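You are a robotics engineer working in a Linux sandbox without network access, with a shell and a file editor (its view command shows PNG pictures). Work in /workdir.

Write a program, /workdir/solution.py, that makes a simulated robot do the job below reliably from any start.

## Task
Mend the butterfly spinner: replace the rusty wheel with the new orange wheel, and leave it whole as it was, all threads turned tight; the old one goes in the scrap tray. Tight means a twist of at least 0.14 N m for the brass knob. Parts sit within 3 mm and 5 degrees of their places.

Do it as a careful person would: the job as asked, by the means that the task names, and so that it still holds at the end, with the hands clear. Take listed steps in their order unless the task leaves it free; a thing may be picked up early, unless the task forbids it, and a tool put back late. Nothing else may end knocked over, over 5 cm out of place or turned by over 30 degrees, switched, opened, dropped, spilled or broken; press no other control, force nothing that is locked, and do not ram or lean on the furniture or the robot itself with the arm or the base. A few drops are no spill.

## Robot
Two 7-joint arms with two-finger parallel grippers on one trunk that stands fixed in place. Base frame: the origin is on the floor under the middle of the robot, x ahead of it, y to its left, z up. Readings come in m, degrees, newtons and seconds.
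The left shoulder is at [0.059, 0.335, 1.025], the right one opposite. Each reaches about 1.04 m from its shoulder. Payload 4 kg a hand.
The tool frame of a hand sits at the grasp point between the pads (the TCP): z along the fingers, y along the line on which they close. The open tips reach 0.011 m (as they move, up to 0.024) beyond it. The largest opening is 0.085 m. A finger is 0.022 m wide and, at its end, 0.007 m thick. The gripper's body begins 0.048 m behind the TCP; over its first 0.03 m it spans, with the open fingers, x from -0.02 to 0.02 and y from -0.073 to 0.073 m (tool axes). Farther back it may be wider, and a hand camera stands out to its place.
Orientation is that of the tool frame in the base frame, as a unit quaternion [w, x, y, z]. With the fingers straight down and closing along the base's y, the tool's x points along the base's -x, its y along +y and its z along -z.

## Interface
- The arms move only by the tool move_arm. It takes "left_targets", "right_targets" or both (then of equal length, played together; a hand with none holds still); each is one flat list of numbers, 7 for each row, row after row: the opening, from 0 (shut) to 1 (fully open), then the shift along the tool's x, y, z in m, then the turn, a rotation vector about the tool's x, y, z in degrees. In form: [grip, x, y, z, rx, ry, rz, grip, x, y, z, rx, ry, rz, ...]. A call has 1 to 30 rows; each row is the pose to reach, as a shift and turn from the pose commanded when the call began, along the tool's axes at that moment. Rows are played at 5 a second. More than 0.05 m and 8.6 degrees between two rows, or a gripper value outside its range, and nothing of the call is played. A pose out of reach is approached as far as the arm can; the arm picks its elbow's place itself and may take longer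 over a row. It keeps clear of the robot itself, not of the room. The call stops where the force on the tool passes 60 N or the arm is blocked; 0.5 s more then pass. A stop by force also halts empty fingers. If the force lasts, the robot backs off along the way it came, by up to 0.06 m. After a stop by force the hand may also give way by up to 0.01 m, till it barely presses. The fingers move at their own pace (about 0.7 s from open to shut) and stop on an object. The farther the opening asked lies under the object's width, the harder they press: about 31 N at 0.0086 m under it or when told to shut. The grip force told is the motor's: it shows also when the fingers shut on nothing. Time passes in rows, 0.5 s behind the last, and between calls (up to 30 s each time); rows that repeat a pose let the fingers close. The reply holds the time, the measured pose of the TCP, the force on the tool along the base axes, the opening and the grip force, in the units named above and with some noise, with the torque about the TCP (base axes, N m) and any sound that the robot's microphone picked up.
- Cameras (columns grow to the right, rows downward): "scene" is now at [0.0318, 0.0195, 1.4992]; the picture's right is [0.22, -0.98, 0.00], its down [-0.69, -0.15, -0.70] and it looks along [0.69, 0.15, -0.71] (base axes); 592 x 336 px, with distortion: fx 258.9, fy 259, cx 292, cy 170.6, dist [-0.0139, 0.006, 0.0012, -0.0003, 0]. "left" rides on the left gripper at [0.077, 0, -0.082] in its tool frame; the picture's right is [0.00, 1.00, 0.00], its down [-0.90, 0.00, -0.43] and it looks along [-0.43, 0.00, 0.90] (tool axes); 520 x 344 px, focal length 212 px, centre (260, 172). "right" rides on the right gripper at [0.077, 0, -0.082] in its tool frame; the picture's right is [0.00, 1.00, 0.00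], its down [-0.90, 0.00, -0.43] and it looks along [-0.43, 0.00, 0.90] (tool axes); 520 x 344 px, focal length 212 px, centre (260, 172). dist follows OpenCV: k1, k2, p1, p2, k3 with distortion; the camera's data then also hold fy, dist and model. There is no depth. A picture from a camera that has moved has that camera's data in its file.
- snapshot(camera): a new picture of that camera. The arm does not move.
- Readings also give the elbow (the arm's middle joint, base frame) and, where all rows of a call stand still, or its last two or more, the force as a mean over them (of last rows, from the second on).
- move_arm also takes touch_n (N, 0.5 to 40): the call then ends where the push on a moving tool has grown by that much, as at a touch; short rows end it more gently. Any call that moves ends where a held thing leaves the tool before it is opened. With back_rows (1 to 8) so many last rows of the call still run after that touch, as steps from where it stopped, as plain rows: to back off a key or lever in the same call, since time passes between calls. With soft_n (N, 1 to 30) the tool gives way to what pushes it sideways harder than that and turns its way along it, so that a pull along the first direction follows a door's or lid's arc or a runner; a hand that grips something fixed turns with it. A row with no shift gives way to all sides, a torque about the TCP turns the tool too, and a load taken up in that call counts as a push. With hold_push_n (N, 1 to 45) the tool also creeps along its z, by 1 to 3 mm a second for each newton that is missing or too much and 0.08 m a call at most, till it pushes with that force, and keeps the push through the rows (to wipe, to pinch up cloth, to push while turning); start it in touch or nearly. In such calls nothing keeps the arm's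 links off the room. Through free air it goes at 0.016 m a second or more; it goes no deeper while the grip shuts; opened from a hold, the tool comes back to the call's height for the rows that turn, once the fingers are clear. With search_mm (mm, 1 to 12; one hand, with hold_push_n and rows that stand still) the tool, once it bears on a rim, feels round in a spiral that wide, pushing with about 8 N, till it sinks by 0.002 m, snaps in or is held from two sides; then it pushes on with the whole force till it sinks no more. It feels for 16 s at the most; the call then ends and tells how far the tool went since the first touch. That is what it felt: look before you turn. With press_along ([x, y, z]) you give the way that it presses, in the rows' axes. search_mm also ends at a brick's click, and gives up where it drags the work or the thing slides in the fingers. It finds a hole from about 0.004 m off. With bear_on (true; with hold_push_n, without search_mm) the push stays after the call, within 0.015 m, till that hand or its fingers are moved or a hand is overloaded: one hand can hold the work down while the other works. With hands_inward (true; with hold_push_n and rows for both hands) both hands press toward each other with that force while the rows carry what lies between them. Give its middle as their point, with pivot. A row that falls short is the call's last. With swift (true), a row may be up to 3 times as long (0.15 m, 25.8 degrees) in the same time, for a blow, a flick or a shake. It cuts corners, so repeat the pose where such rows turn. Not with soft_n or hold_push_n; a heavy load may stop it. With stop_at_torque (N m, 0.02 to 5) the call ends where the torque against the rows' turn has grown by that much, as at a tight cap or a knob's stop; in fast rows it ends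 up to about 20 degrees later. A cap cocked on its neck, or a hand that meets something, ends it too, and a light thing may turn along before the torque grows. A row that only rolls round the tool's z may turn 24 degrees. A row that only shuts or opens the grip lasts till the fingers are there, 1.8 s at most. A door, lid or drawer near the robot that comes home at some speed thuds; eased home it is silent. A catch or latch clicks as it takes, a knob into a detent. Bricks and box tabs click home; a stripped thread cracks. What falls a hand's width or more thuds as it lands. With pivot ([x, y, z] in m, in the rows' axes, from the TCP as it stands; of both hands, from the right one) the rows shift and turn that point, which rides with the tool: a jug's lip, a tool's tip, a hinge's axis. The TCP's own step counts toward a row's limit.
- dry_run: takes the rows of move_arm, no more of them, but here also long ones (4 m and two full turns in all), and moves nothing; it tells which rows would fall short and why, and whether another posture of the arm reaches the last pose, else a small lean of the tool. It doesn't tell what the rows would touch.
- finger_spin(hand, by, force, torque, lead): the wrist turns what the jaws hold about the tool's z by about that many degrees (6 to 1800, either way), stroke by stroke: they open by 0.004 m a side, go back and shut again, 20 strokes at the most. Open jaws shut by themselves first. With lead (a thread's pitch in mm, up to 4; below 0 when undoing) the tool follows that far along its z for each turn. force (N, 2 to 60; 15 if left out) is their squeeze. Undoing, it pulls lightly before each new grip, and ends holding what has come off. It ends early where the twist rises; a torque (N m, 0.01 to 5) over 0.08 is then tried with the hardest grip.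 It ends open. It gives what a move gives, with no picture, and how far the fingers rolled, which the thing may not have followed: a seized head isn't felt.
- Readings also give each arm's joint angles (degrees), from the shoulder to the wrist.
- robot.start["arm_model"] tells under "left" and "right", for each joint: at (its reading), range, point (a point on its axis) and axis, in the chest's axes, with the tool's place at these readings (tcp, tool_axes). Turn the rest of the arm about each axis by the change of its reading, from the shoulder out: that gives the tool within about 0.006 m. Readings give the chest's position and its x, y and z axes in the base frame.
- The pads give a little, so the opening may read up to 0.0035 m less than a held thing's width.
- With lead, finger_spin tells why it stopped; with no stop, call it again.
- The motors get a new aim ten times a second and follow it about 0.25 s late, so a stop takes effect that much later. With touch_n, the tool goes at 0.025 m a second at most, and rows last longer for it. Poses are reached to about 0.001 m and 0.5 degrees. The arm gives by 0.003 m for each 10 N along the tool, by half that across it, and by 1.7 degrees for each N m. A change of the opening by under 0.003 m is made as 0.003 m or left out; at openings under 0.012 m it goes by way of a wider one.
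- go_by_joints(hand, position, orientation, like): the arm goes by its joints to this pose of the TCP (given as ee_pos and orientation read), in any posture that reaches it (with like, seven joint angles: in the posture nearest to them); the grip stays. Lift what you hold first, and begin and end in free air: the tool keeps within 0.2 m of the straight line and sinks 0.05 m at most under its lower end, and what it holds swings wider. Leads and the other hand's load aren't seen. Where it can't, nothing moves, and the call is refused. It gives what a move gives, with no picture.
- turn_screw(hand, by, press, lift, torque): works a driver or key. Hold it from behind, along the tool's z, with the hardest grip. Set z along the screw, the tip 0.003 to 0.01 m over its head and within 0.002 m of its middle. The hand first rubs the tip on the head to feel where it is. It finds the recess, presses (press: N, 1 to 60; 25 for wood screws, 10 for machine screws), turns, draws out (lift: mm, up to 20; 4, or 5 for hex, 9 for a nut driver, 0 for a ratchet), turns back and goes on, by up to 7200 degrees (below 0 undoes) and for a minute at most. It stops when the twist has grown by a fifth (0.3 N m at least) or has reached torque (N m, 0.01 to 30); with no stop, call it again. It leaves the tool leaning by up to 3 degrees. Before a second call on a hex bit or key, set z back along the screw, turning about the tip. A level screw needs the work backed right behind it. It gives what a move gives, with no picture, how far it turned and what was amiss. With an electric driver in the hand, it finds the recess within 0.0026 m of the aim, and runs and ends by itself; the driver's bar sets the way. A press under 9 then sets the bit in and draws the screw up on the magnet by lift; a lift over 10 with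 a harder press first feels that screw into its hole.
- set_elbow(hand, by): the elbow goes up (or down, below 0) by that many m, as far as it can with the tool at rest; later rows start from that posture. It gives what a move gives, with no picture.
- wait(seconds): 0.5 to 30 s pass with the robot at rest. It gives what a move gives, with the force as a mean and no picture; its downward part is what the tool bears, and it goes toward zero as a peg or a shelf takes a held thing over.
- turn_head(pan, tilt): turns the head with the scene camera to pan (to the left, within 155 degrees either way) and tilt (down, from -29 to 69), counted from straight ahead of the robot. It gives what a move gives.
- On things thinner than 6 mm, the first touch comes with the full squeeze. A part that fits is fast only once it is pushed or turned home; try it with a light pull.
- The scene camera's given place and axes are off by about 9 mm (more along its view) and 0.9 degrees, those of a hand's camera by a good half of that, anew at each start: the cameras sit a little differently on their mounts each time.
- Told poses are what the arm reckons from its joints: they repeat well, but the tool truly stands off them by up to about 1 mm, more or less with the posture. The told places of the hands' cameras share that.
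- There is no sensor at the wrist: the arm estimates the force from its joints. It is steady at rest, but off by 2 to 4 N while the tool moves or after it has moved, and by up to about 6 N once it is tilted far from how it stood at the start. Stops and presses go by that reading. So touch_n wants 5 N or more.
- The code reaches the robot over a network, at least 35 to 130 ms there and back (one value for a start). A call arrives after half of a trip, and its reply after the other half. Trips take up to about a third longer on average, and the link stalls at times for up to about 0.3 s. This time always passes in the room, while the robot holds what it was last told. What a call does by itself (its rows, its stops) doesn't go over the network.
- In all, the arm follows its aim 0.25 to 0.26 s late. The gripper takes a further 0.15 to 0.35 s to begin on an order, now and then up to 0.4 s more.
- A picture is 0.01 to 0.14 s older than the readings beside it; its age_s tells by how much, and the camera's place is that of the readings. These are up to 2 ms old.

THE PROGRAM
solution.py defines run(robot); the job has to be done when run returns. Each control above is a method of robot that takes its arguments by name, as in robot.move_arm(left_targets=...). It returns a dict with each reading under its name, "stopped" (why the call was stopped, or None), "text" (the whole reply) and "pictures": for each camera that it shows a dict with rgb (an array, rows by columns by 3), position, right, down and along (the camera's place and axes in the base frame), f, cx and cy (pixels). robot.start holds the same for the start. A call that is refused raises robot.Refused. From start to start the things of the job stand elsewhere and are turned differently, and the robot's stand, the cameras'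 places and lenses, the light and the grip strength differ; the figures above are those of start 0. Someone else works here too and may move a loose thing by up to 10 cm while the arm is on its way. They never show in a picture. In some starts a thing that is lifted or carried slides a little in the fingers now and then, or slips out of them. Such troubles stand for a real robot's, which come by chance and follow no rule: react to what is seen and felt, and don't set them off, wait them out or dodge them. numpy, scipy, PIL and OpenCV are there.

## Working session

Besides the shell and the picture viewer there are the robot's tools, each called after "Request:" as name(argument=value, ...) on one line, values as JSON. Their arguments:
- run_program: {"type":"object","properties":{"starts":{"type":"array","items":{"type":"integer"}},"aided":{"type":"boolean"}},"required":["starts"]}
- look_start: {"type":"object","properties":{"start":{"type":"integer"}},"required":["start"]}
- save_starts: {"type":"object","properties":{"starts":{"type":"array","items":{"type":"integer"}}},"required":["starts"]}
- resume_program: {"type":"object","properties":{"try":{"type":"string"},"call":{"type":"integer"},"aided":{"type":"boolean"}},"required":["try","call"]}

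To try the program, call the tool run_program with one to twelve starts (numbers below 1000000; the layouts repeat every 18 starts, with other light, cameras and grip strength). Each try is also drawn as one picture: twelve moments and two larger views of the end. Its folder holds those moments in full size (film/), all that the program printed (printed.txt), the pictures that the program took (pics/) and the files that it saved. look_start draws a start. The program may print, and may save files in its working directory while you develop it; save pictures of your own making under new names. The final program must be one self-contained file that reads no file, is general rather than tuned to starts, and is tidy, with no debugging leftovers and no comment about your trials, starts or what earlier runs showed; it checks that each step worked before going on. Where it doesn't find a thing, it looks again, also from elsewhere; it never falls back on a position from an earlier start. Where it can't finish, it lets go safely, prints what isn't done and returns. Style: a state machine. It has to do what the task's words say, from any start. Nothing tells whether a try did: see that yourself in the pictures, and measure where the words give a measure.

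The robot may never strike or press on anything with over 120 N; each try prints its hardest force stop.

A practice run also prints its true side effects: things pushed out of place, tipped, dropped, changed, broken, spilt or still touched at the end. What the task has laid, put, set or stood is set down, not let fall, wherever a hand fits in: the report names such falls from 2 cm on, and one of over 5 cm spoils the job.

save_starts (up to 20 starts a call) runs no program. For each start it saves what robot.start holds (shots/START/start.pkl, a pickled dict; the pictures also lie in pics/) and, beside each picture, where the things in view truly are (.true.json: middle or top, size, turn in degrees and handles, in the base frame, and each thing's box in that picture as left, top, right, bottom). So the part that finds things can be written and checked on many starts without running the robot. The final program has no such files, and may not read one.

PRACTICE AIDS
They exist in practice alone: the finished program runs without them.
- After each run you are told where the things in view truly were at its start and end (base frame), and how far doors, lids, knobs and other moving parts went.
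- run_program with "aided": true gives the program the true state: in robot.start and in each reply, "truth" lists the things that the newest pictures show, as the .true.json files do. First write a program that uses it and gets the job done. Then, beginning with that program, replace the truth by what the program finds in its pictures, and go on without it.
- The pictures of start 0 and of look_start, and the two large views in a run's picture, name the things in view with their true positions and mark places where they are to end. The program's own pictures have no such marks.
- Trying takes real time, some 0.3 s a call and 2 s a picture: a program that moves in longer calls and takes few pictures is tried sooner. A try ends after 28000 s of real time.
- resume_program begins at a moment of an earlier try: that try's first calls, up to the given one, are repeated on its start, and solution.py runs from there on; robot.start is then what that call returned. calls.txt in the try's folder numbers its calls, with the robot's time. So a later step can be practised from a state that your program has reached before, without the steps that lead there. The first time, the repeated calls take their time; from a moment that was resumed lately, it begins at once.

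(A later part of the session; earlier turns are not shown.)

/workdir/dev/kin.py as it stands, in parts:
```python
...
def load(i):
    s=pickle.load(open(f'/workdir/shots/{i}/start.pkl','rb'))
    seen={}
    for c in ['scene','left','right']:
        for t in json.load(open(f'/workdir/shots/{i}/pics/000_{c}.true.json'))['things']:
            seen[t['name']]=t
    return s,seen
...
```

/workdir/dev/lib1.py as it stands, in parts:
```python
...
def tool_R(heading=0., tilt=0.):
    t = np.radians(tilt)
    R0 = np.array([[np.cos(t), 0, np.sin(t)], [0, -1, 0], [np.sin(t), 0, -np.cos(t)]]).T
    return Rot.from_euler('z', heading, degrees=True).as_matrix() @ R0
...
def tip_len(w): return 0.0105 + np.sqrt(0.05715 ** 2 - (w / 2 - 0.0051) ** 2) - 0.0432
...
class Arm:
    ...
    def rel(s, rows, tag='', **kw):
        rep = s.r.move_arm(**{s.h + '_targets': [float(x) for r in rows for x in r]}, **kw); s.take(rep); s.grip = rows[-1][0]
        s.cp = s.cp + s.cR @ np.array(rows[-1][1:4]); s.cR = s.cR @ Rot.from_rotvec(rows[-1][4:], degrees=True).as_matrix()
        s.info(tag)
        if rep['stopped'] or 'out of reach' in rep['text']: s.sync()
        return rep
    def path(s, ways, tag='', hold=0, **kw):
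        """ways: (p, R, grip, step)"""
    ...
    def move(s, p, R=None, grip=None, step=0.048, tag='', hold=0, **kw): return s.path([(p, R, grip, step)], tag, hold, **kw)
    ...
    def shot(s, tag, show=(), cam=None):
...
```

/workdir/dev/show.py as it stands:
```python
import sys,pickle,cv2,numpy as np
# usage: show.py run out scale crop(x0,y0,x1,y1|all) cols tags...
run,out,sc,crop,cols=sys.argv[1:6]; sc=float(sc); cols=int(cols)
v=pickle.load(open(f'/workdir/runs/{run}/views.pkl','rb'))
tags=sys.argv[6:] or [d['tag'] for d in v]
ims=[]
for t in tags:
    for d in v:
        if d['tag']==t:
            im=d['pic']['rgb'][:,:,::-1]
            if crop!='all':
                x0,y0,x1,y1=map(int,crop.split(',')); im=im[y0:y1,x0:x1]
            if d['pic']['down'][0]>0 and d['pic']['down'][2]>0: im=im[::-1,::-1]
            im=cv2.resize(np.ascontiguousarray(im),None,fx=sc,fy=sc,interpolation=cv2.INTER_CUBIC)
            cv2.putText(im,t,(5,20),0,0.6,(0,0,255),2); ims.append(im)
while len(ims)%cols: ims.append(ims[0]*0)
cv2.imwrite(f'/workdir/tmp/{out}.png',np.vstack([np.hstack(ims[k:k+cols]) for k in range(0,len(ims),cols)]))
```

```bash
cd /workdir; cat runs/006_start0/printed.txt | cut -c1-190 | sed -n 70,92p | grep -v "cast iron"; python3 dev/show.py 006_start0 a 1.5 130,90,390,330 4 knob_held red_above red_down red_lift blue_above blue_lift green_above green_lift green_over green_parked rusty_above rusty_down rusty_lift bare bare2 red_parked;  python3 dev/show.py 006_start0 b 2.5 170,70,370,270 3 free r_knob_held r_red_grip r_blue_grip r_green_grip r_bare
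```

```text
 301.8 green_down   p [0.7095, 0.1947, 0.8448] e [0.7, 0.5, 0.4] [-0.0, 0.1, 0.4] F [0.0, 1.0, -3.4] Tz -0.38 w 0.046 0.0 j [25, 43, 15, 100, -15, 1, -1]  
         > green_down green bead [0.715, 0.195, 0.826] -73.0 0 [0.816, 0.836]
 303.7 shut         p [0.7098, 0.1947, 0.8452] e [1.0, 0.5, 0.8] [-0.1, 0.0, 0.4] F [0.1, 0.5, -3.3] Tz -0.26 w 0.0283 30.7 j [25, 43, 15, 100, -15, 1, -1]  
         > green_grip green bead [0.715, 0.195, 0.826] -73.0 0 [0.816, 0.836]
 305.4 lift         p [0.7093, 0.1943, 0.9257] e [0.5, 0.1, 0.3] [-0.1, 0.1, 0.4] F [0.5, 0.1, -4.5] Tz -0.19 w 0.0283 31.3 j [29, 35, 20, 96, -13, 13, -2]  
         > green_lift green bead [0.715, 0.195, 0.907] -73.0 0 [0.897, 0.917]
 307.4 over         p [0.7994, 0.3134, 0.784] e [5.6, 3.9, 9.6] [-0.8, -0.8, 0.6] F [4.0, 1.7, 7.2] Tz 0.19 w 0.0283 30.8 j [8, 55, 8, 85, -20, 2, 8]  
         > green_over green bead [0.805, 0.314, 0.765] -66.0 1 [0.755, 0.776]
 309.0 touch        p [0.8017, 0.3127, 0.7791] e [7.9, 3.2, 16.7] [-1.3, -0.8, 0.7] F [0.3, -0.1, -2.4] Tz -0.19 w 0.0283 30.8 j [7, 56, 8, 84, -19, 2, 8] stopped in row 4 (left hand): the f
     bottom would be 0.7506896174016056
 310.1 open         p [0.8016, 0.3129, 0.7796] e [-0.1, 0.2, 0.5] [-0.1, -0.0, -0.1] F [0.4, -0.7, -2.4] Tz -0.16 w 0.0456 0.0 j [7, 56, 8, 84, -19, 2, 8]  
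 311.6 up           p [0.8016, 0.3139, 0.8187] e [-0.1, 1.2, -0.4] [0.0, 0.0, 0.0] F [0.8, 0.0, -3.3] Tz -0.21 w 0.0456 0.1 j [8, 52, 10, 84, -19, 6, 7]  
         > green_parked green bead [0.819, 0.311, 0.75] -67.0 0 [0.74, 0.76]
 315.6 r away       p [0.4494, -0.3506, 1.0999] e [-0.6, -0.6, -0.1] [0.3, 0.1, 0.0] F [1.9, -0.8, -0.7] Tz -0.02 w 0.0852 0.1 j [-52, 25, -75, 83, 24, 90, 159]  
 318.5 rusty_above  p [0.7096, 0.1946, 0.934] e [1.2, 0.4, 1.6] [-0.1, -0.1, 0.2] F [0.7, 0.6, -2.9] Tz -0.18 w 0.0376 0.0 j [29, 34, 21, 96, -14, 14, -1]  
         > rusty_above rusty wheel [0.722, 0.178, 0.807] -60.0 0 [0.792, 0.822]
 320.3 rusty_down   p [0.7083, 0.1948, 0.8282] e [-0.1, 0.6, 0.8] [0.1, -0.1, 0.2] F [0.3, -1.0, -3.3] Tz -0.08 w 0.0376 0.0 j [24, 44, 13, 101, -15, -1, 0]  
         > rusty_down rusty wheel [0.722, 0.179, 0.807] -60.0 0 [0.792, 0.822]
 321.7 shut         p [0.7083, 0.1946, 0.8283] e [-0.1, 0.4, 0.9] [0.1, -0.1, 0.1] F [1.0, -1.1, -3.0] Tz -0.12 w 0.0241 30.8 j [24, 44, 13, 101, -15, -1, 0]  
```

View /workdir/tmp/a.png

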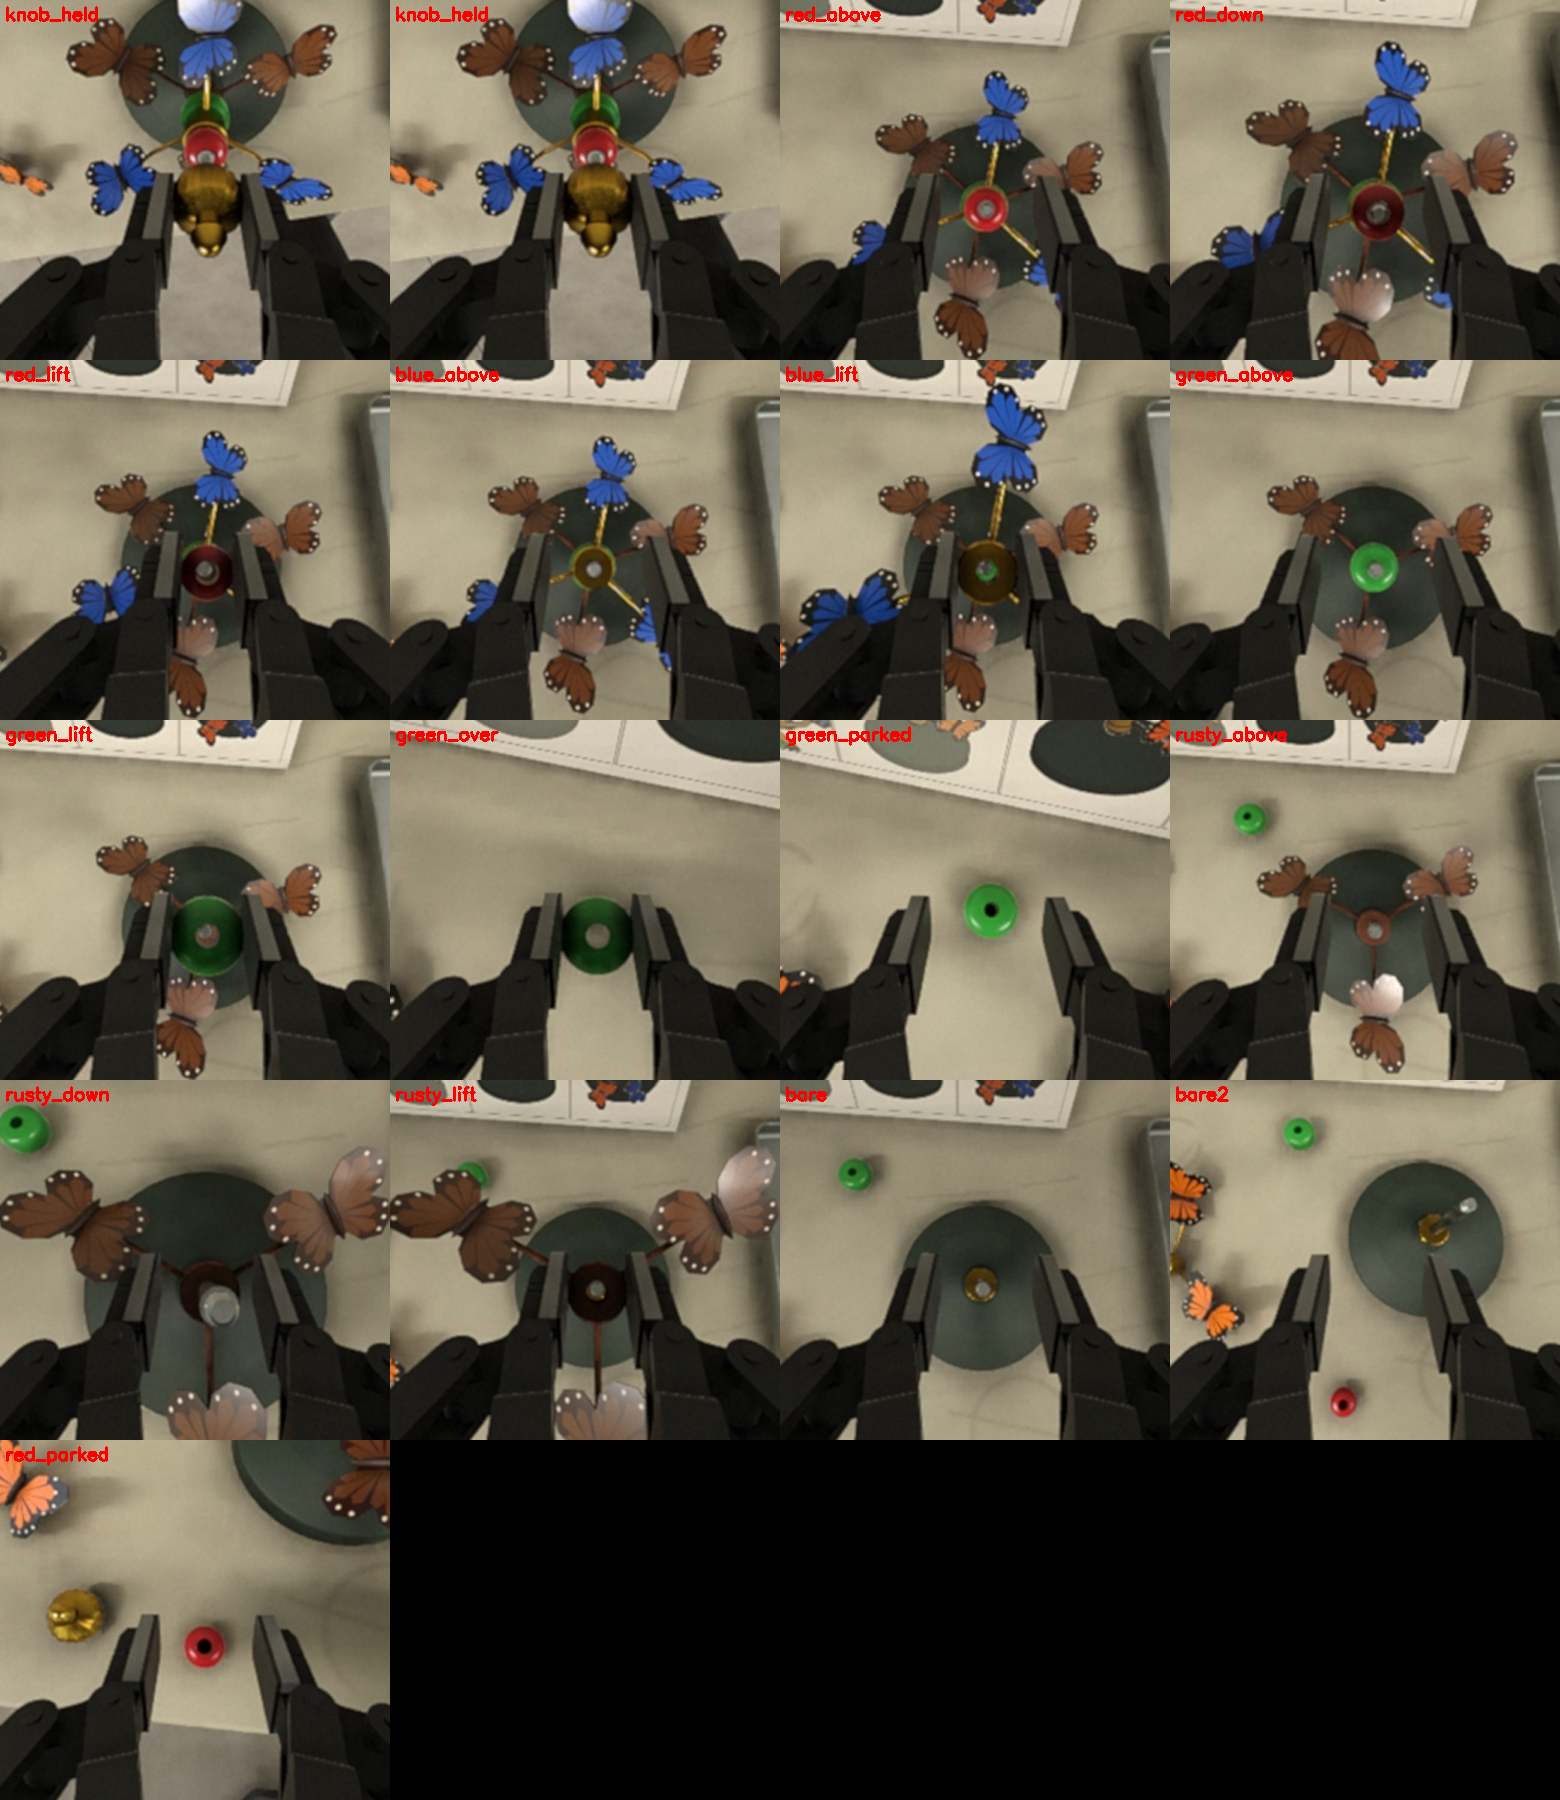

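View /workdir/tmp/b.png

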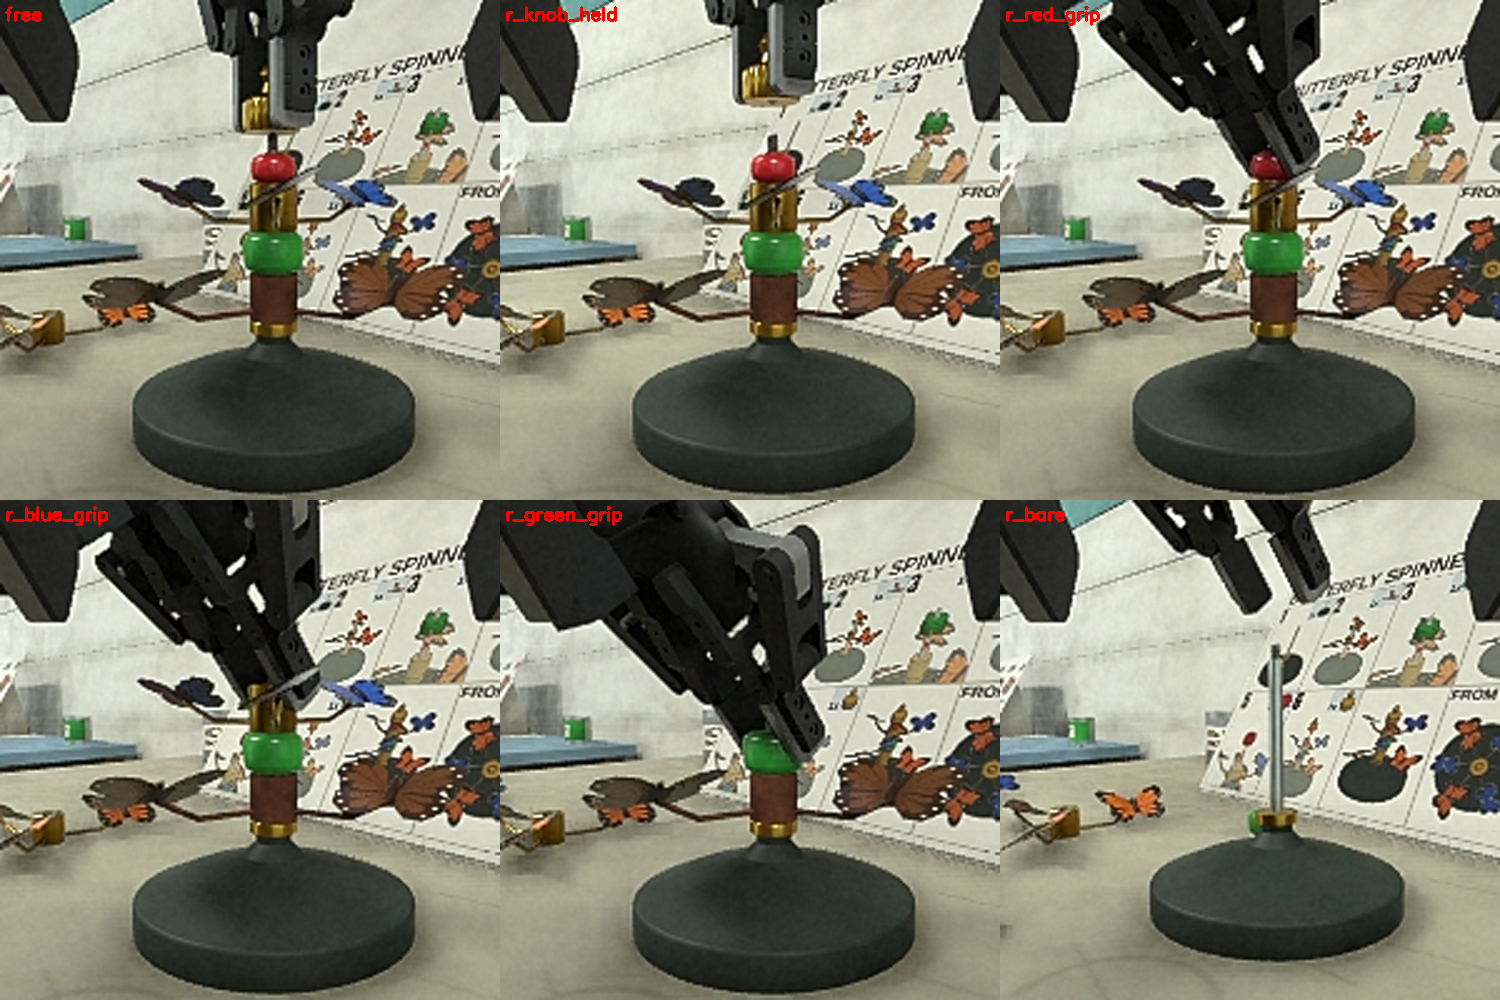

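```bash
cd /workdir; cat dev/lib1.py > solution.py; cat >> solution.py <<'EOF'

UP = np.array([0, 0, 1.])
def corner(xy, z, R, w=0.022):
    return np.array([xy[0], xy[1], z]) - R @ np.array([-0.011, 0, tip_len(w)])
def run(robot):
    T = {t['name']: t for t in robot.start['truth']}
    c = np.array(T['cast iron spinner foot']['centre']); wt = T['new orange wheel']
    w = np.array(wt['centre']) - Rot.from_euler('z', wt['yaw'], degrees=True).apply([0.0165, -0.002, 0])
    L = Arm(robot, 'left')
    hd = np.degrees(np.arctan2(c[1] - 0.335, c[0] - 0.059)); hw = np.degrees(np.arctan2(w[1] - 0.335, w[0] - 0.059))
    p = np.array([c[0] - 0.08, c[1] + 0.08, 1.04]); d = L.cR.T @ (p - L.cp)
    n = 12
    L.rel([[1, *(d * k / n), 0, 0, -180 * k / n] for k in range(1, n + 1)], 'roll', swift=True)
    L.move(p, tool_R(0, 20), tag='over'); L.shot('over')
    R = tool_R(hd + 10, 38)
    L.move(corner(c, 0.925, R), R, grip=0.52, tag='knob_tilt'); L.shot('knob_tilt')
    L.move([c[0], c[1], 0.925], tool_R(hd, 0), tag='knob_vert'); L.shot('knob_vert')
    R = tool_R(hw + 10, 38)
    L.path([([c[0] - 0.03, c[1], 0.96], tool_R(hd, 15), None, 0.048), (corner(w, 0.92, R), R, 0.45, 0.048)], 'w_high'); L.shot('w_high')
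    L.move(corner(w, 0.785, R), R, tag='w_low'); L.shot('w_low')
    rep = robot.snapshot(camera='scene')
    pickle.dump(dict(start=dict(robot.start), scene=rep['pictures']['scene']), open('start.pkl', 'wb'))
EOF
```

```text
(no output)
```

Request:
run_program(starts=[20,22,24,25,27,29,30,32,35], aided=true)

```text
start 20: the program ran to its end; ended at 13 s after 12 calls; force stops 0; side effects: none; picture: runs/007_start20/film.png
truly, at the start (base frame, m): cast iron spinner foot middle [0.655, 0.022, 0.812], turned -113.0 degrees; new orange wheel middle [0.709, 0.28, 0.756], turned 18.0 degrees; green bead middle [0.655, 0.022, 0.826], turned -113.0 degrees; blue wheel middle [0.663, 0.01, 0.85], turned -53.0 degrees; brass knob middle [0.655, 0.022, 0.892], turned -113.0 degrees; rusty wheel middle [0.647, 0.008, 0.807], turned -113.0 degrees; spinner scrap top [0.698, -0.28, 0.744], turned -90.0 degrees
truly, at the end (base frame, m): cast iron spinner foot middle [0.655, 0.022, 0.812], turned -113.0 degrees; new orange wheel middle [0.709, 0.28, 0.756], turned 18.0 degrees; blue wheel middle [0.663, 0.01, 0.85], turned -53.0 degrees; brass knob middle [0.655, 0.022, 0.892], turned -113.0 degrees; rusty wheel middle [0.647, 0.008, 0.807], turned -113.0 degrees; spinner scrap top [0.698, -0.28, 0.744], turned -90.0 degrees
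   3.3 roll         p [0.5754, 0.1025, 1.0393] e [0.4, 0.5, -0.7] [0.1, -0.1, 0.1] F [0.1, 1.6, 1.0] Tz -0.01 w 0.0852 0.0 j [43, 40, 43, 58, -26, 91, -8]  
   4.5 over         p [0.5747, 0.102, 1.0406] e [-0.3, -0.0, 0.6] [-0.1, 0.1, -0.1] F [0.7, 0.4, 0.3] Tz -0.06 w 0.0852 0.0 j [61, 28, 51, 83, -18, 59, -10]  
   6.7 knob_tilt    p [0.6501, 0.0244, 0.9506] e [1.0, 0.5, -0.2] [0.0, 0.3, 0.1] F [-1.1, 1.5, -1.4] Tz -0.05 w 0.0444 0.1 j [51, 34, 31, 95, -29, 19, 12]  
   9.3 knob_vert    p [0.6552, 0.0209, 0.9255] e [0.2, -1.1, 0.5] [-0.0, -0.1, -0.1] F [-0.3, 2.4, 0.1] Tz -0.16 w 0.0444 0.0 j [31, 58, 12, 35, -10, 88, 4]  
  11.7 w_high       p [0.6864, 0.2764, 0.9458] e [-0.1, 0.1, 0.0] [-0.2, 0.0, -0.1] F [0.4, 1.6, -0.7] Tz -0.28 w 0.0384 0.1 j [24, 30, 22, 102, -14, 13, 0]  
  13.0 w_low        p [0.6861, 0.2757, 0.8105] e [-0.4, -0.6, -0.3] [-0.0, -0.1, -0.2] F [-0.4, 1.1, -1.0] Tz -0.29 w 0.0384 0.2 j [16, 44, 11, 108, -15, -8, 0]

start 22: the program ran to its end; ended at 13 s after 12 calls; force stops 0; side effects: none; picture: runs/007_start22/film.png
truly, at the start (base frame, m): cast iron spinner foot middle [0.665, -0.006, 0.812], turned -111.0 degrees; new orange wheel middle [0.629, 0.188, 0.756], turned 88.0 degrees; green bead middle [0.665, -0.006, 0.826], turned -111.0 degrees; blue wheel middle [0.673, -0.019, 0.85], turned -51.0 degrees; brass knob middle [0.665, -0.006, 0.892], turned -111.0 degrees; rusty wheel middle [0.657, -0.021, 0.807], turned -111.0 degrees; spinner scrap top [0.698, -0.28, 0.744], turned -90.0 degrees
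truly, at the end (base frame, m): cast iron spinner foot middle [0.665, -0.006, 0.812], turned -111.0 degrees; new orange wheel middle [0.629, 0.188, 0.756], turned 88.0 degrees; green bead middle [0.665, -0.006, 0.826], turned -111.0 degrees; blue wheel middle [0.673, -0.019, 0.85], turned -51.0 degrees; brass knob middle [0.665, -0.006, 0.892], turned -111.0 degrees; rusty wheel middle [0.657, -0.021, 0.807], turned -111.0 degrees; spinner scrap top [0.698, -0.28, 0.744], turned -90.0 degrees; leaflet middle [0.982, 0.069, 0.873], turned -88.0 degrees
   3.4 roll         p [0.5856, 0.0738, 1.0404] e [0.6, -0.2, 0.4] [0.2, 0.1, 0.2] F [1.3, -2.3, -0.6] Tz 0.01 w 0.0853 0.0 j [42, 43, 42, 50, -28, 95, -11]  
   4.6 over         p [0.5855, 0.074, 1.0399] e [0.5, 0.0, -0.1] [-0.0, -0.1, 0.1] F [0.2, -0.9, 0.4] Tz 0.03 w 0.0853 0.0 j [60, 31, 49, 78, -18, 61, -13]  
   6.1 knob_tilt    p [0.6598, -0.0045, 0.9515] e [0.6, -0.6, 0.7] [0.0, 0.2, 0.3] F [1.3, -1.1, -1.2] Tz 0.16 w 0.0447 0.0 j [52, 37, 32, 90, -30, 22, 11]  
   8.3 knob_vert    p [0.6651, -0.0056, 0.9253] e [0.1, 0.4, 0.3] [-0.2, 0.1, 0.0] F [0.9, 0.1, -0.3] Tz 0.09 w 0.0447 0.1 j [31, 64, 13, 22, -12, 95, 3]  
  11.5 w_high       p [0.6212, 0.1708, 0.945] e [0.9, -1.4, -0.8] [-0.0, -0.2, 0.1] F [0.4, 0.0, -0.3] Tz 0.02 w 0.0387 0.1 j [39, 25, 26, 111, -15, 9, 1]  
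  12.8 w_low        p [0.6211, 0.1709, 0.8113] e [0.8, -1.3, 0.5] [-0.0, -0.4, 0.1] F [-0.7, -0.2, -0.1] Tz 0.11 w 0.0387 0.1 j [27, 41, 9, 117, -16, -15, 0]

start 24: the program ran to its end; ended at 13 s after 12 calls; force stops 0; side effects: none; picture: runs/007_start24/film.png
truly, at the start (base frame, m): cast iron spinner foot middle [0.643, 0.146, 0.812], turned -138.0 degrees; new orange wheel middle [0.676, 0.445, 0.756], turned 153.0 degrees; green bead middle [0.643, 0.146, 0.826], turned -138.0 degrees; blue wheel middle [0.645, 0.131, 0.85], turned -78.0 degrees; red bead middle [0.643, 0.146, 0.867], turned -138.0 degrees; brass knob middle [0.643, 0.146, 0.892], turned -138.0 degrees; rusty wheel middle [0.63, 0.136, 0.807], turned -138.0 degrees; spinner scrap top [0.698, -0.18, 0.744], turned -90.0 degrees; scrap tray middle [0.698, -0.18, 0.752], turned -90.0 degrees
truly, at the end (base frame, m): cast iron spinner foot middle [0.643, 0.146, 0.812], turned -138.0 degrees; new orange wheel middle [0.676, 0.445, 0.756], turned 153.0 degrees; green bead middle [0.643, 0.146, 0.826], turned -138.0 degrees; blue wheel middle [0.645, 0.131, 0.85], turned -78.0 degrees; red bead middle [0.643, 0.146, 0.867], turned -138.0 degrees; brass knob middle [0.643, 0.146, 0.892], turned -138.0 degrees; rusty wheel middle [0.63, 0.136, 0.807], turned -138.0 degrees; spinner scrap top [0.698, -0.18, 0.744], turned -90.0 degrees; scrap tray middle [0.698, -0.18, 0.752], turned -90.0 degrees
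   3.2 roll         p [0.5628, 0.2265, 1.0399] e [-0.2, 0.5, -0.1] [0.1, 0.2, 0.2] F [0.1, 0.8, -1.0] Tz 0.14 w 0.0852 0.1 j [38, 34, 49, 70, -25, 87, 8]  
   4.3 over         p [0.5631, 0.2262, 1.0402] e [0.1, 0.2, 0.2] [-0.0, -0.0, 0.1] F [0.7, 2.4, 0.4] Tz -0.04 w 0.0852 0.0 j [54, 20, 54, 94, -18, 54, 4]  
   5.6 knob_tilt    p [0.6371, 0.1466, 0.9509] e [0.2, -0.3, 0.1] [-0.1, 0.2, 0.0] F [0.1, -0.4, -2.3] Tz 0.06 w 0.0439 0.1 j [49, 29, 38, 106, -42, 16, 26]  
   7.5 knob_vert    p [0.6437, 0.1459, 0.9257] e [0.7, -0.1, 0.7] [-0.0, -0.2, 0.1] F [0.0, -0.5, -0.1] Tz -0.08 w 0.0439 0.0 j [28, 48, 25, 58, -18, 77, 11]  
  10.7 w_high       p [0.6847, 0.4331, 0.9458] e [0.8, -0.6, 0.0] [0.1, 0.0, 0.1] F [1.9, 0.0, -0.5] Tz 0.09 w 0.0379 0.1 j [17, 32, 33, 102, -34, 16, 18]  
  12.7 w_low        p [0.6846, 0.4337, 0.8104] e [0.7, -0.0, -0.4] [0.1, 0.0, 0.1] F [1.5, 0.7, -0.8] Tz -0.01 w 0.0379 0.1 j [-2, 44, 5, 107, -36, -9, 22]

start 25: the program ran to its end; ended at 11 s after 12 calls; force stops 0; side effects: none; picture: runs/007_start25/film.png
truly, at the start (base frame, m): cast iron spinner foot middle [0.602, 0.015, 0.812], turned -83.0 degrees; new orange wheel middle [0.757, 0.238, 0.756], turned 122.0 degrees; green bead middle [0.602, 0.015, 0.826], turned -83.0 degrees; blue wheel middle [0.615, 0.008, 0.85], turned -23.0 degrees; brass knob middle [0.602, 0.015, 0.892], turned -83.0 degrees; rusty wheel middle [0.602, -0.002, 0.807], turned -83.0 degrees; spinner scrap top [0.698, -0.23, 0.744], turned -90.0 degrees
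truly, at the end (base frame, m): cast iron spinner foot middle [0.602, 0.015, 0.812], turned -83.0 degrees; new orange wheel middle [0.757, 0.238, 0.756], turned 122.0 degrees; green bead middle [0.602, 0.015, 0.826], turned -83.0 degrees; blue wheel middle [0.615, 0.008, 0.85], turned -23.0 degrees; brass knob middle [0.602, 0.015, 0.892], turned -83.0 degrees; rusty wheel middle [0.602, -0.002, 0.807], turned -83.0 degrees; spinner scrap top [0.698, -0.23, 0.744], turned -90.0 degrees; leaflet middle [1.07, 0.085, 0.873], turned -91.0 degrees
   3.3 roll         p [0.5219, 0.0946, 1.0399] e [-0.1, -0.4, -0.1] [0.0, 0.1, 0.2] F [-0.6, 0.6, -0.4] Tz 0.0 w 0.0853 0.1 j [57, 37, 59, 70, -31, 89, -4]  
   4.5 over         p [0.5221, 0.0946, 1.04] e [0.1, -0.4, 0.0] [-0.2, 0.1, -0.0] F [0.2, 0.5, -1.1] Tz 0.05 w 0.0853 0.1 j [78, 28, 69, 92, -24, 59, -7]  
   5.9 knob_tilt    p [0.5955, 0.0171, 0.9506] e [-0.7, -0.1, -0.2] [0.3, 0.1, 0.0] F [0.7, -0.8, -0.3] Tz 0.06 w 0.0447 0.2 j [62, 31, 40, 104, -42, 17, 24]  
   7.6 knob_vert    p [0.6017, 0.0153, 0.9246] e [-0.3, 0.3, -0.4] [0.2, -0.1, -0.1] F [-0.7, 0.1, -0.1] Tz 0.06 w 0.0447 0.1 j [40, 50, 24, 53, -18, 80, 10]  
   9.8 w_high       p [0.758, 0.223, 0.9451] e [0.1, 0.2, -0.7] [-0.2, 0.1, -0.1] F [-0.3, -0.4, -2.0] Tz 0.05 w 0.0389 0.0 j [32, 40, 33, 86, -34, 24, 14]  
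  11.2 w_low        p [0.7575, 0.2234, 0.8112] e [-0.4, 0.6, 0.4] [-0.1, 0.1, -0.0] F [-0.7, -1.7, -1.3] Tz 0.17 w 0.0389 0.1 j [21, 50, 15, 92, -38, 3, 21]

start 27: the program ran to its end; ended at 11 s after 12 calls; force stops 0; side effects: none; picture: runs/007_start27/film.png
truly, at the start (base frame, m): cast iron spinner foot middle [0.604, 0.149, 0.812], turned -85.0 degrees; new orange wheel middle [0.743, 0.343, 0.756], turned 107.0 degrees; green bead middle [0.604, 0.149, 0.826], turned -85.0 degrees; blue wheel middle [0.617, 0.142, 0.85], turned -25.0 degrees; brass knob middle [0.604, 0.149, 0.892], turned -85.0 degrees; rusty wheel middle [0.604, 0.132, 0.807], turned -85.0 degrees; spinner scrap top [0.698, -0.18, 0.744], turned -90.0 degrees
truly, at the end (base frame, m): cast iron spinner foot middle [0.604, 0.149, 0.812], turned -85.0 degrees; new orange wheel middle [0.743, 0.343, 0.756], turned 107.0 degrees; green bead middle [0.604, 0.149, 0.826], turned -85.0 degrees; blue wheel middle [0.617, 0.142, 0.85], turned -25.0 degrees; brass knob middle [0.604, 0.149, 0.892], turned -85.0 degrees; rusty wheel middle [0.604, 0.132, 0.807], turned -85.0 degrees; spinner scrap top [0.698, -0.18, 0.744], turned -90.0 degrees; leaflet middle [1.042, 0.136, 0.873], turned -104.0 degrees
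   3.2 roll         p [0.5238, 0.2289, 1.0405] e [-0.2, -0.1, 0.5] [0.1, 0.2, 0.3] F [0.3, -0.2, 0.3] Tz 0.08 w 0.0853 0.0 j [38, 26, 41, 79, -17, 81, 2]  
   4.4 over         p [0.5239, 0.2293, 1.0401] e [-0.1, 0.3, 0.1] [0.0, 0.1, -0.1] F [-0.1, -0.2, 0.9] Tz -0.01 w 0.0853 0.1 j [51, 12, 43, 100, -6, 51, -6]  
   5.8 knob_tilt    p [0.598, 0.1501, 0.9504] e [0.1, 0.1, -0.4] [0.1, -0.0, 0.0] F [-1.3, 0.8, -1.7] Tz 0.07 w 0.0448 0.1 j [45, 23, 29, 114, -20, 9, 6]  
   7.6 knob_vert    p [0.6043, 0.1497, 0.9253] e [0.3, 0.7, 0.3] [0.2, 0.1, -0.2] F [0.4, -0.8, 1.4] Tz 0.06 w 0.0448 0.0 j [22, 41, 8, 68, -5, 71, 4]  
   9.8 w_high       p [0.74, 0.3265, 0.9465] e [0.2, 0.9, 0.7] [-0.0, 0.2, -0.1] F [-0.1, -0.1, -0.6] Tz 0.05 w 0.0388 0.0 j [15, 35, 18, 91, -8, 18, -6]  
  11.1 w_low        p [0.7401, 0.3263, 0.8113] e [0.3, 0.7, 0.5] [0.0, 0.0, 0.1] F [0.4, 0.4, -0.2] Tz -0.07 w 0.0388 0.0 j [12, 48, 13, 97, -9, -1, -6]

start 29: the program ran to its end; ended at 14 s after 12 calls; force stops 0; side effects: none; picture: runs/007_start29/film.png
truly, at the start (base frame, m): cast iron spinner foot middle [0.678, 0.149, 0.812], turned -128.0 degrees; new orange wheel middle [0.847, 0.491, 0.756], turned 140.0 degrees; green bead middle [0.678, 0.149, 0.826], turned -128.0 degrees; blue wheel middle [0.682, 0.135, 0.85], turned -68.0 degrees; brass knob middle [0.678, 0.149, 0.892], turned -128.0 degrees; rusty wheel middle [0.666, 0.137, 0.807], turned -128.0 degrees; spinner scrap top [0.748, -0.13, 0.744], turned -90.0 degrees
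truly, at the end (base frame, m): cast iron spinner foot middle [0.678, 0.149, 0.812], turned -128.0 degrees; new orange wheel middle [0.847, 0.491, 0.756], turned 140.0 degrees; green bead middle [0.678, 0.149, 0.826], turned -128.0 degrees; blue wheel middle [0.682, 0.135, 0.85], turned -68.0 degrees; brass knob middle [0.678, 0.149, 0.892], turned -128.0 degrees; rusty wheel middle [0.666, 0.137, 0.807], turned -128.0 degrees; spinner scrap top [0.748, -0.13, 0.744], turned -90.0 degrees; metal primer tin middle [1.148, 0.7, 0.787], turned -57.0 degrees; leaflet middle [1.058, 0.117, 0.873], turned -94.0 degrees
   3.9 roll         p [0.5985, 0.2303, 1.0395] e [0.5, 1.3, -0.5] [0.2, 0.2, 0.1] F [0.1, 1.1, -0.7] Tz 0.04 w 0.0852 0.0 j [33, 38, 47, 62, -27, 90, 8]  
   5.2 over         p [0.5979, 0.2294, 1.0398] e [-0.1, 0.4, -0.2] [-0.1, -0.0, 0.1] F [1.0, 0.0, -0.5] Tz 0.01 w 0.0852 0.1 j [47, 25, 52, 88, -22, 57, 7]  
   6.7 knob_tilt    p [0.6721, 0.1508, 0.9501] e [0.3, 1.1, -0.7] [0.2, 0.2, 0.2] F [1.6, -0.8, -0.5] Tz 0.08 w 0.0444 0.0 j [46, 33, 38, 100, -40, 18, 22]  
   9.3 knob_vert    p [0.678, 0.1489, 0.9254] e [0.0, -0.1, 0.4] [-0.2, 0.0, 0.0] F [0.1, 1.4, -0.4] Tz 0.14 w 0.0444 0.1 j [24, 53, 21, 47, -17, 83, 9]  
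  12.4 w_high       p [0.8522, 0.4773, 0.9454] e [-0.3, 0.6, -0.4] [-0.2, -0.1, -0.2] F [-0.4, 2.0, 0.1] Tz -0.17 w 0.0384 0.0 j [6, 52, 33, 60, -30, 36, 5]  
  13.9 w_low        p [0.8526, 0.4771, 0.8103] e [0.1, 0.4, -0.5] [-0.1, -0.2, -0.3] F [0.3, 0.4, -0.3] Tz 0.08 w 0.0384 0.0 j [4, 61, 25, 67, -33, 20, 10]

start 30: the program ran to its end; ended at 14 s after 12 calls; force stops 0; side effects: none; picture: runs/007_start30/film.png
truly, at the start (base frame, m): cast iron spinner foot middle [0.714, 0.079, 0.812], turned -74.0 degrees; new orange wheel middle [0.606, 0.286, 0.756], turned 94.0 degrees; green bead middle [0.714, 0.079, 0.826], turned -74.0 degrees; blue wheel middle [0.728, 0.074, 0.85], turned -14.0 degrees; brass knob middle [0.714, 0.079, 0.892], turned -74.0 degrees; rusty wheel middle [0.717, 0.062, 0.807], turned -74.0 degrees; spinner scrap top [0.698, -0.23, 0.744], turned -90.0 degrees
truly, at the end (base frame, m): cast iron spinner foot middle [0.714, 0.079, 0.812], turned -74.0 degrees; new orange wheel middle [0.606, 0.286, 0.756], turned 94.0 degrees; green bead middle [0.714, 0.079, 0.826], turned -74.0 degrees; blue wheel middle [0.728, 0.074, 0.85], turned -14.0 degrees; red bead middle [0.714, 0.079, 0.867], turned -74.0 degrees; brass knob middle [0.714, 0.079, 0.892], turned -74.0 degrees; rusty wheel middle [0.717, 0.062, 0.807], turned -74.0 degrees; spinner scrap top [0.698, -0.23, 0.744], turned -90.0 degrees
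   3.4 roll         p [0.6341, 0.1588, 1.0401] e [0.1, -0.2, 0.1] [-0.0, 0.1, 0.0] F [1.6, 0.0, 0.7] Tz 0.16 w 0.085 0.1 j [29, 44, 36, 46, -24, 95, -5]  
   4.7 over         p [0.6339, 0.1591, 1.0396] e [-0.1, 0.1, -0.4] [-0.0, -0.0, 0.2] F [3.7, 0.0, 1.7] Tz 0.1 w 0.085 0.2 j [45, 31, 43, 77, -20, 61, -3]  
   6.3 knob_tilt    p [0.7074, 0.0801, 0.9504] e [-0.5, -0.1, -0.4] [0.1, 0.1, 0.2] F [3.3, -0.8, 2.7] Tz 0.1 w 0.0445 0.1 j [48, 39, 38, 89, -39, 24, 18]  
   8.9 knob_vert    p [0.714, 0.0791, 0.9245] e [0.0, 0.1, -0.5] [-0.0, -0.2, -0.1] F [2.2, -1.0, 0.1] Tz 0.07 w 0.0445 0.1 j [24, 67, 23, 15, -22, 99, 4]  
  11.7 w_high       p [0.5976, 0.2697, 0.9459] e [-1.4, 0.6, 0.1] [-0.1, -0.2, -0.0] F [3.4, 1.3, 0.8] Tz 0.0 w 0.0382 0.1 j [34, 21, 30, 119, -24, 6, 10]  
  13.2 w_low        p [0.5993, 0.2686, 0.8106] e [0.3, -0.5, -0.2] [0.1, -0.3, 0.1] F [2.1, 1.4, 3.1] Tz 0.01 w 0.0382 0.1 j [13, 38, 2, 124, -23, -22, 9]

start 32: the program ran to its end; ended at 14 s after 12 calls; force stops 0; side effects: none; picture: runs/007_start32/film.png
truly, at the start (base frame, m): cast iron spinner foot middle [0.67, 0.21, 0.812], turned -48.0 degrees; new orange wheel middle [0.734, 0.563, 0.756], turned -56.0 degrees; green bead middle [0.67, 0.21, 0.826], turned -48.0 degrees; blue wheel middle [0.685, 0.212, 0.85], turned 12.0 degrees; red bead middle [0.67, 0.21, 0.867], turned -48.0 degrees; brass knob middle [0.67, 0.21, 0.892], turned -48.0 degrees; rusty wheel middle [0.68, 0.197, 0.807], turned -48.0 degrees; spinner scrap top [0.748, -0.08, 0.744], turned -90.0 degrees
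truly, at the end (base frame, m): cast iron spinner foot middle [0.67, 0.21, 0.812], turned -48.0 degrees; new orange wheel middle [0.734, 0.563, 0.756], turned -56.0 degrees; green bead middle [0.67, 0.21, 0.826], turned -48.0 degrees; blue wheel middle [0.685, 0.212, 0.85], turned 12.0 degrees; brass knob middle [0.67, 0.21, 0.892], turned -48.0 degrees; rusty wheel middle [0.68, 0.197, 0.807], turned -48.0 degrees; spinner scrap top [0.748, -0.08, 0.744], turned -90.0 degrees
   3.1 roll         p [0.5901, 0.2901, 1.0401] e [0.1, 0.1, 0.1] [0.1, 0.1, 0.3] F [-0.4, -0.4, 1.0] Tz 0.25 w 0.0851 0.1 j [32, 38, 57, 66, -31, 90, 18]  
   4.3 over         p [0.5901, 0.2899, 1.0403] e [0.1, -0.1, 0.3] [-0.2, -0.0, 0.1] F [-0.8, 1.4, -2.3] Tz 0.14 w 0.0851 0.1 j [47, 25, 62, 92, -30, 58, 21]  
   5.8 knob_tilt    p [0.664, 0.2103, 0.952] e [0.2, 0.1, 1.2] [0.1, 0.1, 0.0] F [-0.8, 1.0, 0.6] Tz 0.11 w 0.0439 0.0 j [47, 32, 47, 105, -53, 20, 34]  
   7.7 knob_vert    p [0.6703, 0.21, 0.9257] e [0.3, 0.0, 0.7] [0.1, 0.1, -0.0] F [-0.8, 0.1, -2.9] Tz 0.16 w 0.0439 0.0 j [24, 51, 33, 55, -25, 81, 14]  
  11.2 w_high       p [0.7213, 0.5733, 0.9458] e [0.2, -1.4, 0.0] [-0.1, -0.1, -0.1] F [0.5, 2.5, 0.3] Tz -0.07 w 0.038 0.0 j [8, 42, 44, 87, -48, 27, 25]  
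  13.3 w_low        p [0.7218, 0.5746, 0.8107] e [0.7, -0.1, -0.1] [-0.1, -0.0, -0.2] F [-1.8, 0.6, -1.2] Tz 0.05 w 0.038 0.0 j [-6, 50, 18, 92, -57, 4, 40]

start 35: the program ran to its end; ended at 14 s after 12 calls; force stops 0; side effects: none; picture: runs/007_start35/film.png
truly, at the start (base frame, m): cast iron spinner foot middle [0.604, 0.033, 0.812], turned -28.0 degrees; new orange wheel middle [0.64, 0.46, 0.756], turned 119.0 degrees; green bead middle [0.604, 0.033, 0.826], turned -28.0 degrees; blue wheel middle [0.617, 0.04, 0.85], turned 32.0 degrees; red bead middle [0.604, 0.033, 0.867], turned -28.0 degrees; brass knob middle [0.604, 0.033, 0.892], turned -28.0 degrees; rusty wheel middle [0.618, 0.023, 0.807], turned -28.0 degrees; spinner scrap top [0.698, -0.23, 0.744], turned -90.0 degrees
truly, at the end (base frame, m): cast iron spinner foot middle [0.604, 0.033, 0.812], turned -28.0 degrees; new orange wheel middle [0.64, 0.46, 0.756], turned 119.0 degrees; green bead middle [0.604, 0.033, 0.826], turned -28.0 degrees; blue wheel middle [0.617, 0.04, 0.85], turned 32.0 degrees; red bead middle [0.604, 0.033, 0.867], turned -28.0 degrees; brass knob middle [0.604, 0.033, 0.892], turned -28.0 degrees; rusty wheel middle [0.618, 0.023, 0.807], turned -28.0 degrees; spinner scrap top [0.698, -0.23, 0.744], turned -90.0 degrees
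   3.5 roll         p [0.5243, 0.1131, 1.0399] e [0.3, 0.1, -0.1] [-0.2, -0.2, 0.1] F [1.4, -1.2, -0.3] Tz 0.09 w 0.0852 0.1 j [55, 36, 58, 71, -30, 88, -2]  
   4.7 over         p [0.5238, 0.1134, 1.0408] e [-0.2, 0.4, 0.8] [-0.1, -0.0, -0.1] F [0.2, -0.4, 0.5] Tz 0.24 w 0.0852 0.0 j [77, 26, 69, 93, -23, 58, -5]  
   6.7 knob_tilt    p [0.5978, 0.0353, 0.9509] e [-0.3, 0.3, 0.1] [0.1, 0.0, -0.1] F [1.3, -1.4, 0.2] Tz 0.22 w 0.0441 0.1 j [60, 30, 39, 105, -42, 16, 25]  
   8.8 knob_vert    p [0.604, 0.0335, 0.9252] e [0.0, 0.5, 0.2] [0.2, -0.1, 0.2] F [0.3, -1.0, 0.4] Tz 0.1 w 0.0441 0.1 j [39, 49, 25, 55, -19, 79, 11]  
  11.9 w_high       p [0.64, 0.4427, 0.9454] e [-0.4, 0.3, -0.4] [-0.0, -0.1, 0.0] F [0.8, -1.4, 0.9] Tz 0.22 w 0.0381 0.1 j [17, 27, 33, 110, -36, 11, 21]  
  13.5 w_low        p [0.6403, 0.4425, 0.8104] e [-0.1, 0.1, -0.4] [0.1, -0.1, 0.1] F [-0.3, -0.7, 0.8] Tz 0.32 w 0.0381 0.1 j [-7, 41, 0, 115, -34, -16, 22]
```

```bash
cd /workdir; ls -l --time-style=full-iso runs/*/printed.txt runs/*/solution.py | awk '{print $7,$9}' | tail -18; cat runs/*start30/printed.txt | cut -c1-200
```

```text
11:24:19.762442535 runs/007_start20/printed.txt
11:23:44.419692530 runs/007_start20/solution.py
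11:24:17.610442433 runs/007_start22/printed.txt
11:23:44.490963466 runs/007_start22/solution.py
11:24:54.018444173 runs/007_start24/printed.txt
11:24:20.437494840 runs/007_start24/solution.py
11:23:37.194440500 runs/007_start25/printed.txt
11:23:04.298378724 runs/007_start25/solution.py
11:24:15.822442347 runs/007_start27/printed.txt
11:23:45.101012525 runs/007_start27/solution.py
11:23:44.519809789 runs/007_start29/printed.txt
11:23:04.231542595 runs/007_start29/solution.py
11:23:43.398440797 runs/007_start30/printed.txt
11:23:04.458275993 runs/007_start30/solution.py
11:23:44.202440835 runs/007_start32/printed.txt
11:23:04.936627215 runs/007_start32/solution.py
11:24:21.078442598 runs/007_start35/printed.txt
11:23:45.579020827 runs/007_start35/solution.py
   3.4 roll         p [0.6341, 0.1588, 1.0401] e [0.1, -0.2, 0.1] [-0.0, 0.1, 0.0] F [1.6, 0.0, 0.7] Tz 0.16 w 0.085 0.1 j [29, 44, 36, 46, -24, 95, -5]  
   4.7 over         p [0.6339, 0.1591, 1.0396] e [-0.1, 0.1, -0.4] [-0.0, -0.0, 0.2] F [3.7, 0.0, 1.7] Tz 0.1 w 0.085 0.2 j [45, 31, 43, 77, -20, 61, -3]  
   6.3 knob_tilt    p [0.7074, 0.0801, 0.9504] e [-0.5, -0.1, -0.4] [0.1, 0.1, 0.2] F [3.3, -0.8, 2.7] Tz 0.1 w 0.0445 0.1 j [48, 39, 38, 89, -39, 24, 18]  
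   8.9 knob_vert    p [0.714, 0.0791, 0.9245] e [0.0, 0.1, -0.5] [-0.0, -0.2, -0.1] F [2.2, -1.0, 0.1] Tz 0.07 w 0.0445 0.1 j [24, 67, 23, 15, -22, 99, 4]  
  11.7 w_high       p [0.5976, 0.2697, 0.9459] e [-1.4, 0.6, 0.1] [-0.1, -0.2, -0.0] F [3.4, 1.3, 0.8] Tz 0.0 w 0.0382 0.1 j [34, 21, 30, 119, -24, 6, 10]  
  13.2 w_low        p [0.5993, 0.2686, 0.8106] e [0.3, -0.5, -0.2] [0.1, -0.3, 0.1] F [2.1, 1.4, 3.1] Tz 0.01 w 0.0382 0.1 j [13, 38, 2, 124, -23, -22, 9]  
```

```bash
cd /workdir; python3 - <<'EOF'
import pickle,cv2,numpy as np,glob
ims=[];ims2=[]
for r in sorted(glob.glob('runs/007_*')):
    v={d['tag']:d for d in pickle.load(open(r+'/views.pkl','rb'))}
    ims.append(v['over']['pic']['rgb'][:,:,::-1])
    ims2.append(np.vstack([v[t]['pic']['rgb'][140:310,180:350,::-1] for t in ('knob_tilt','knob_vert','w_low')]))
cv2.imwrite('tmp/a.png',np.vstack([np.hstack(ims[k:k+3]) for k in (0,3,6)]))
cv2.imwrite('tmp/b.png',np.hstack(ims2))
EOF
```

```text
(no output)
```

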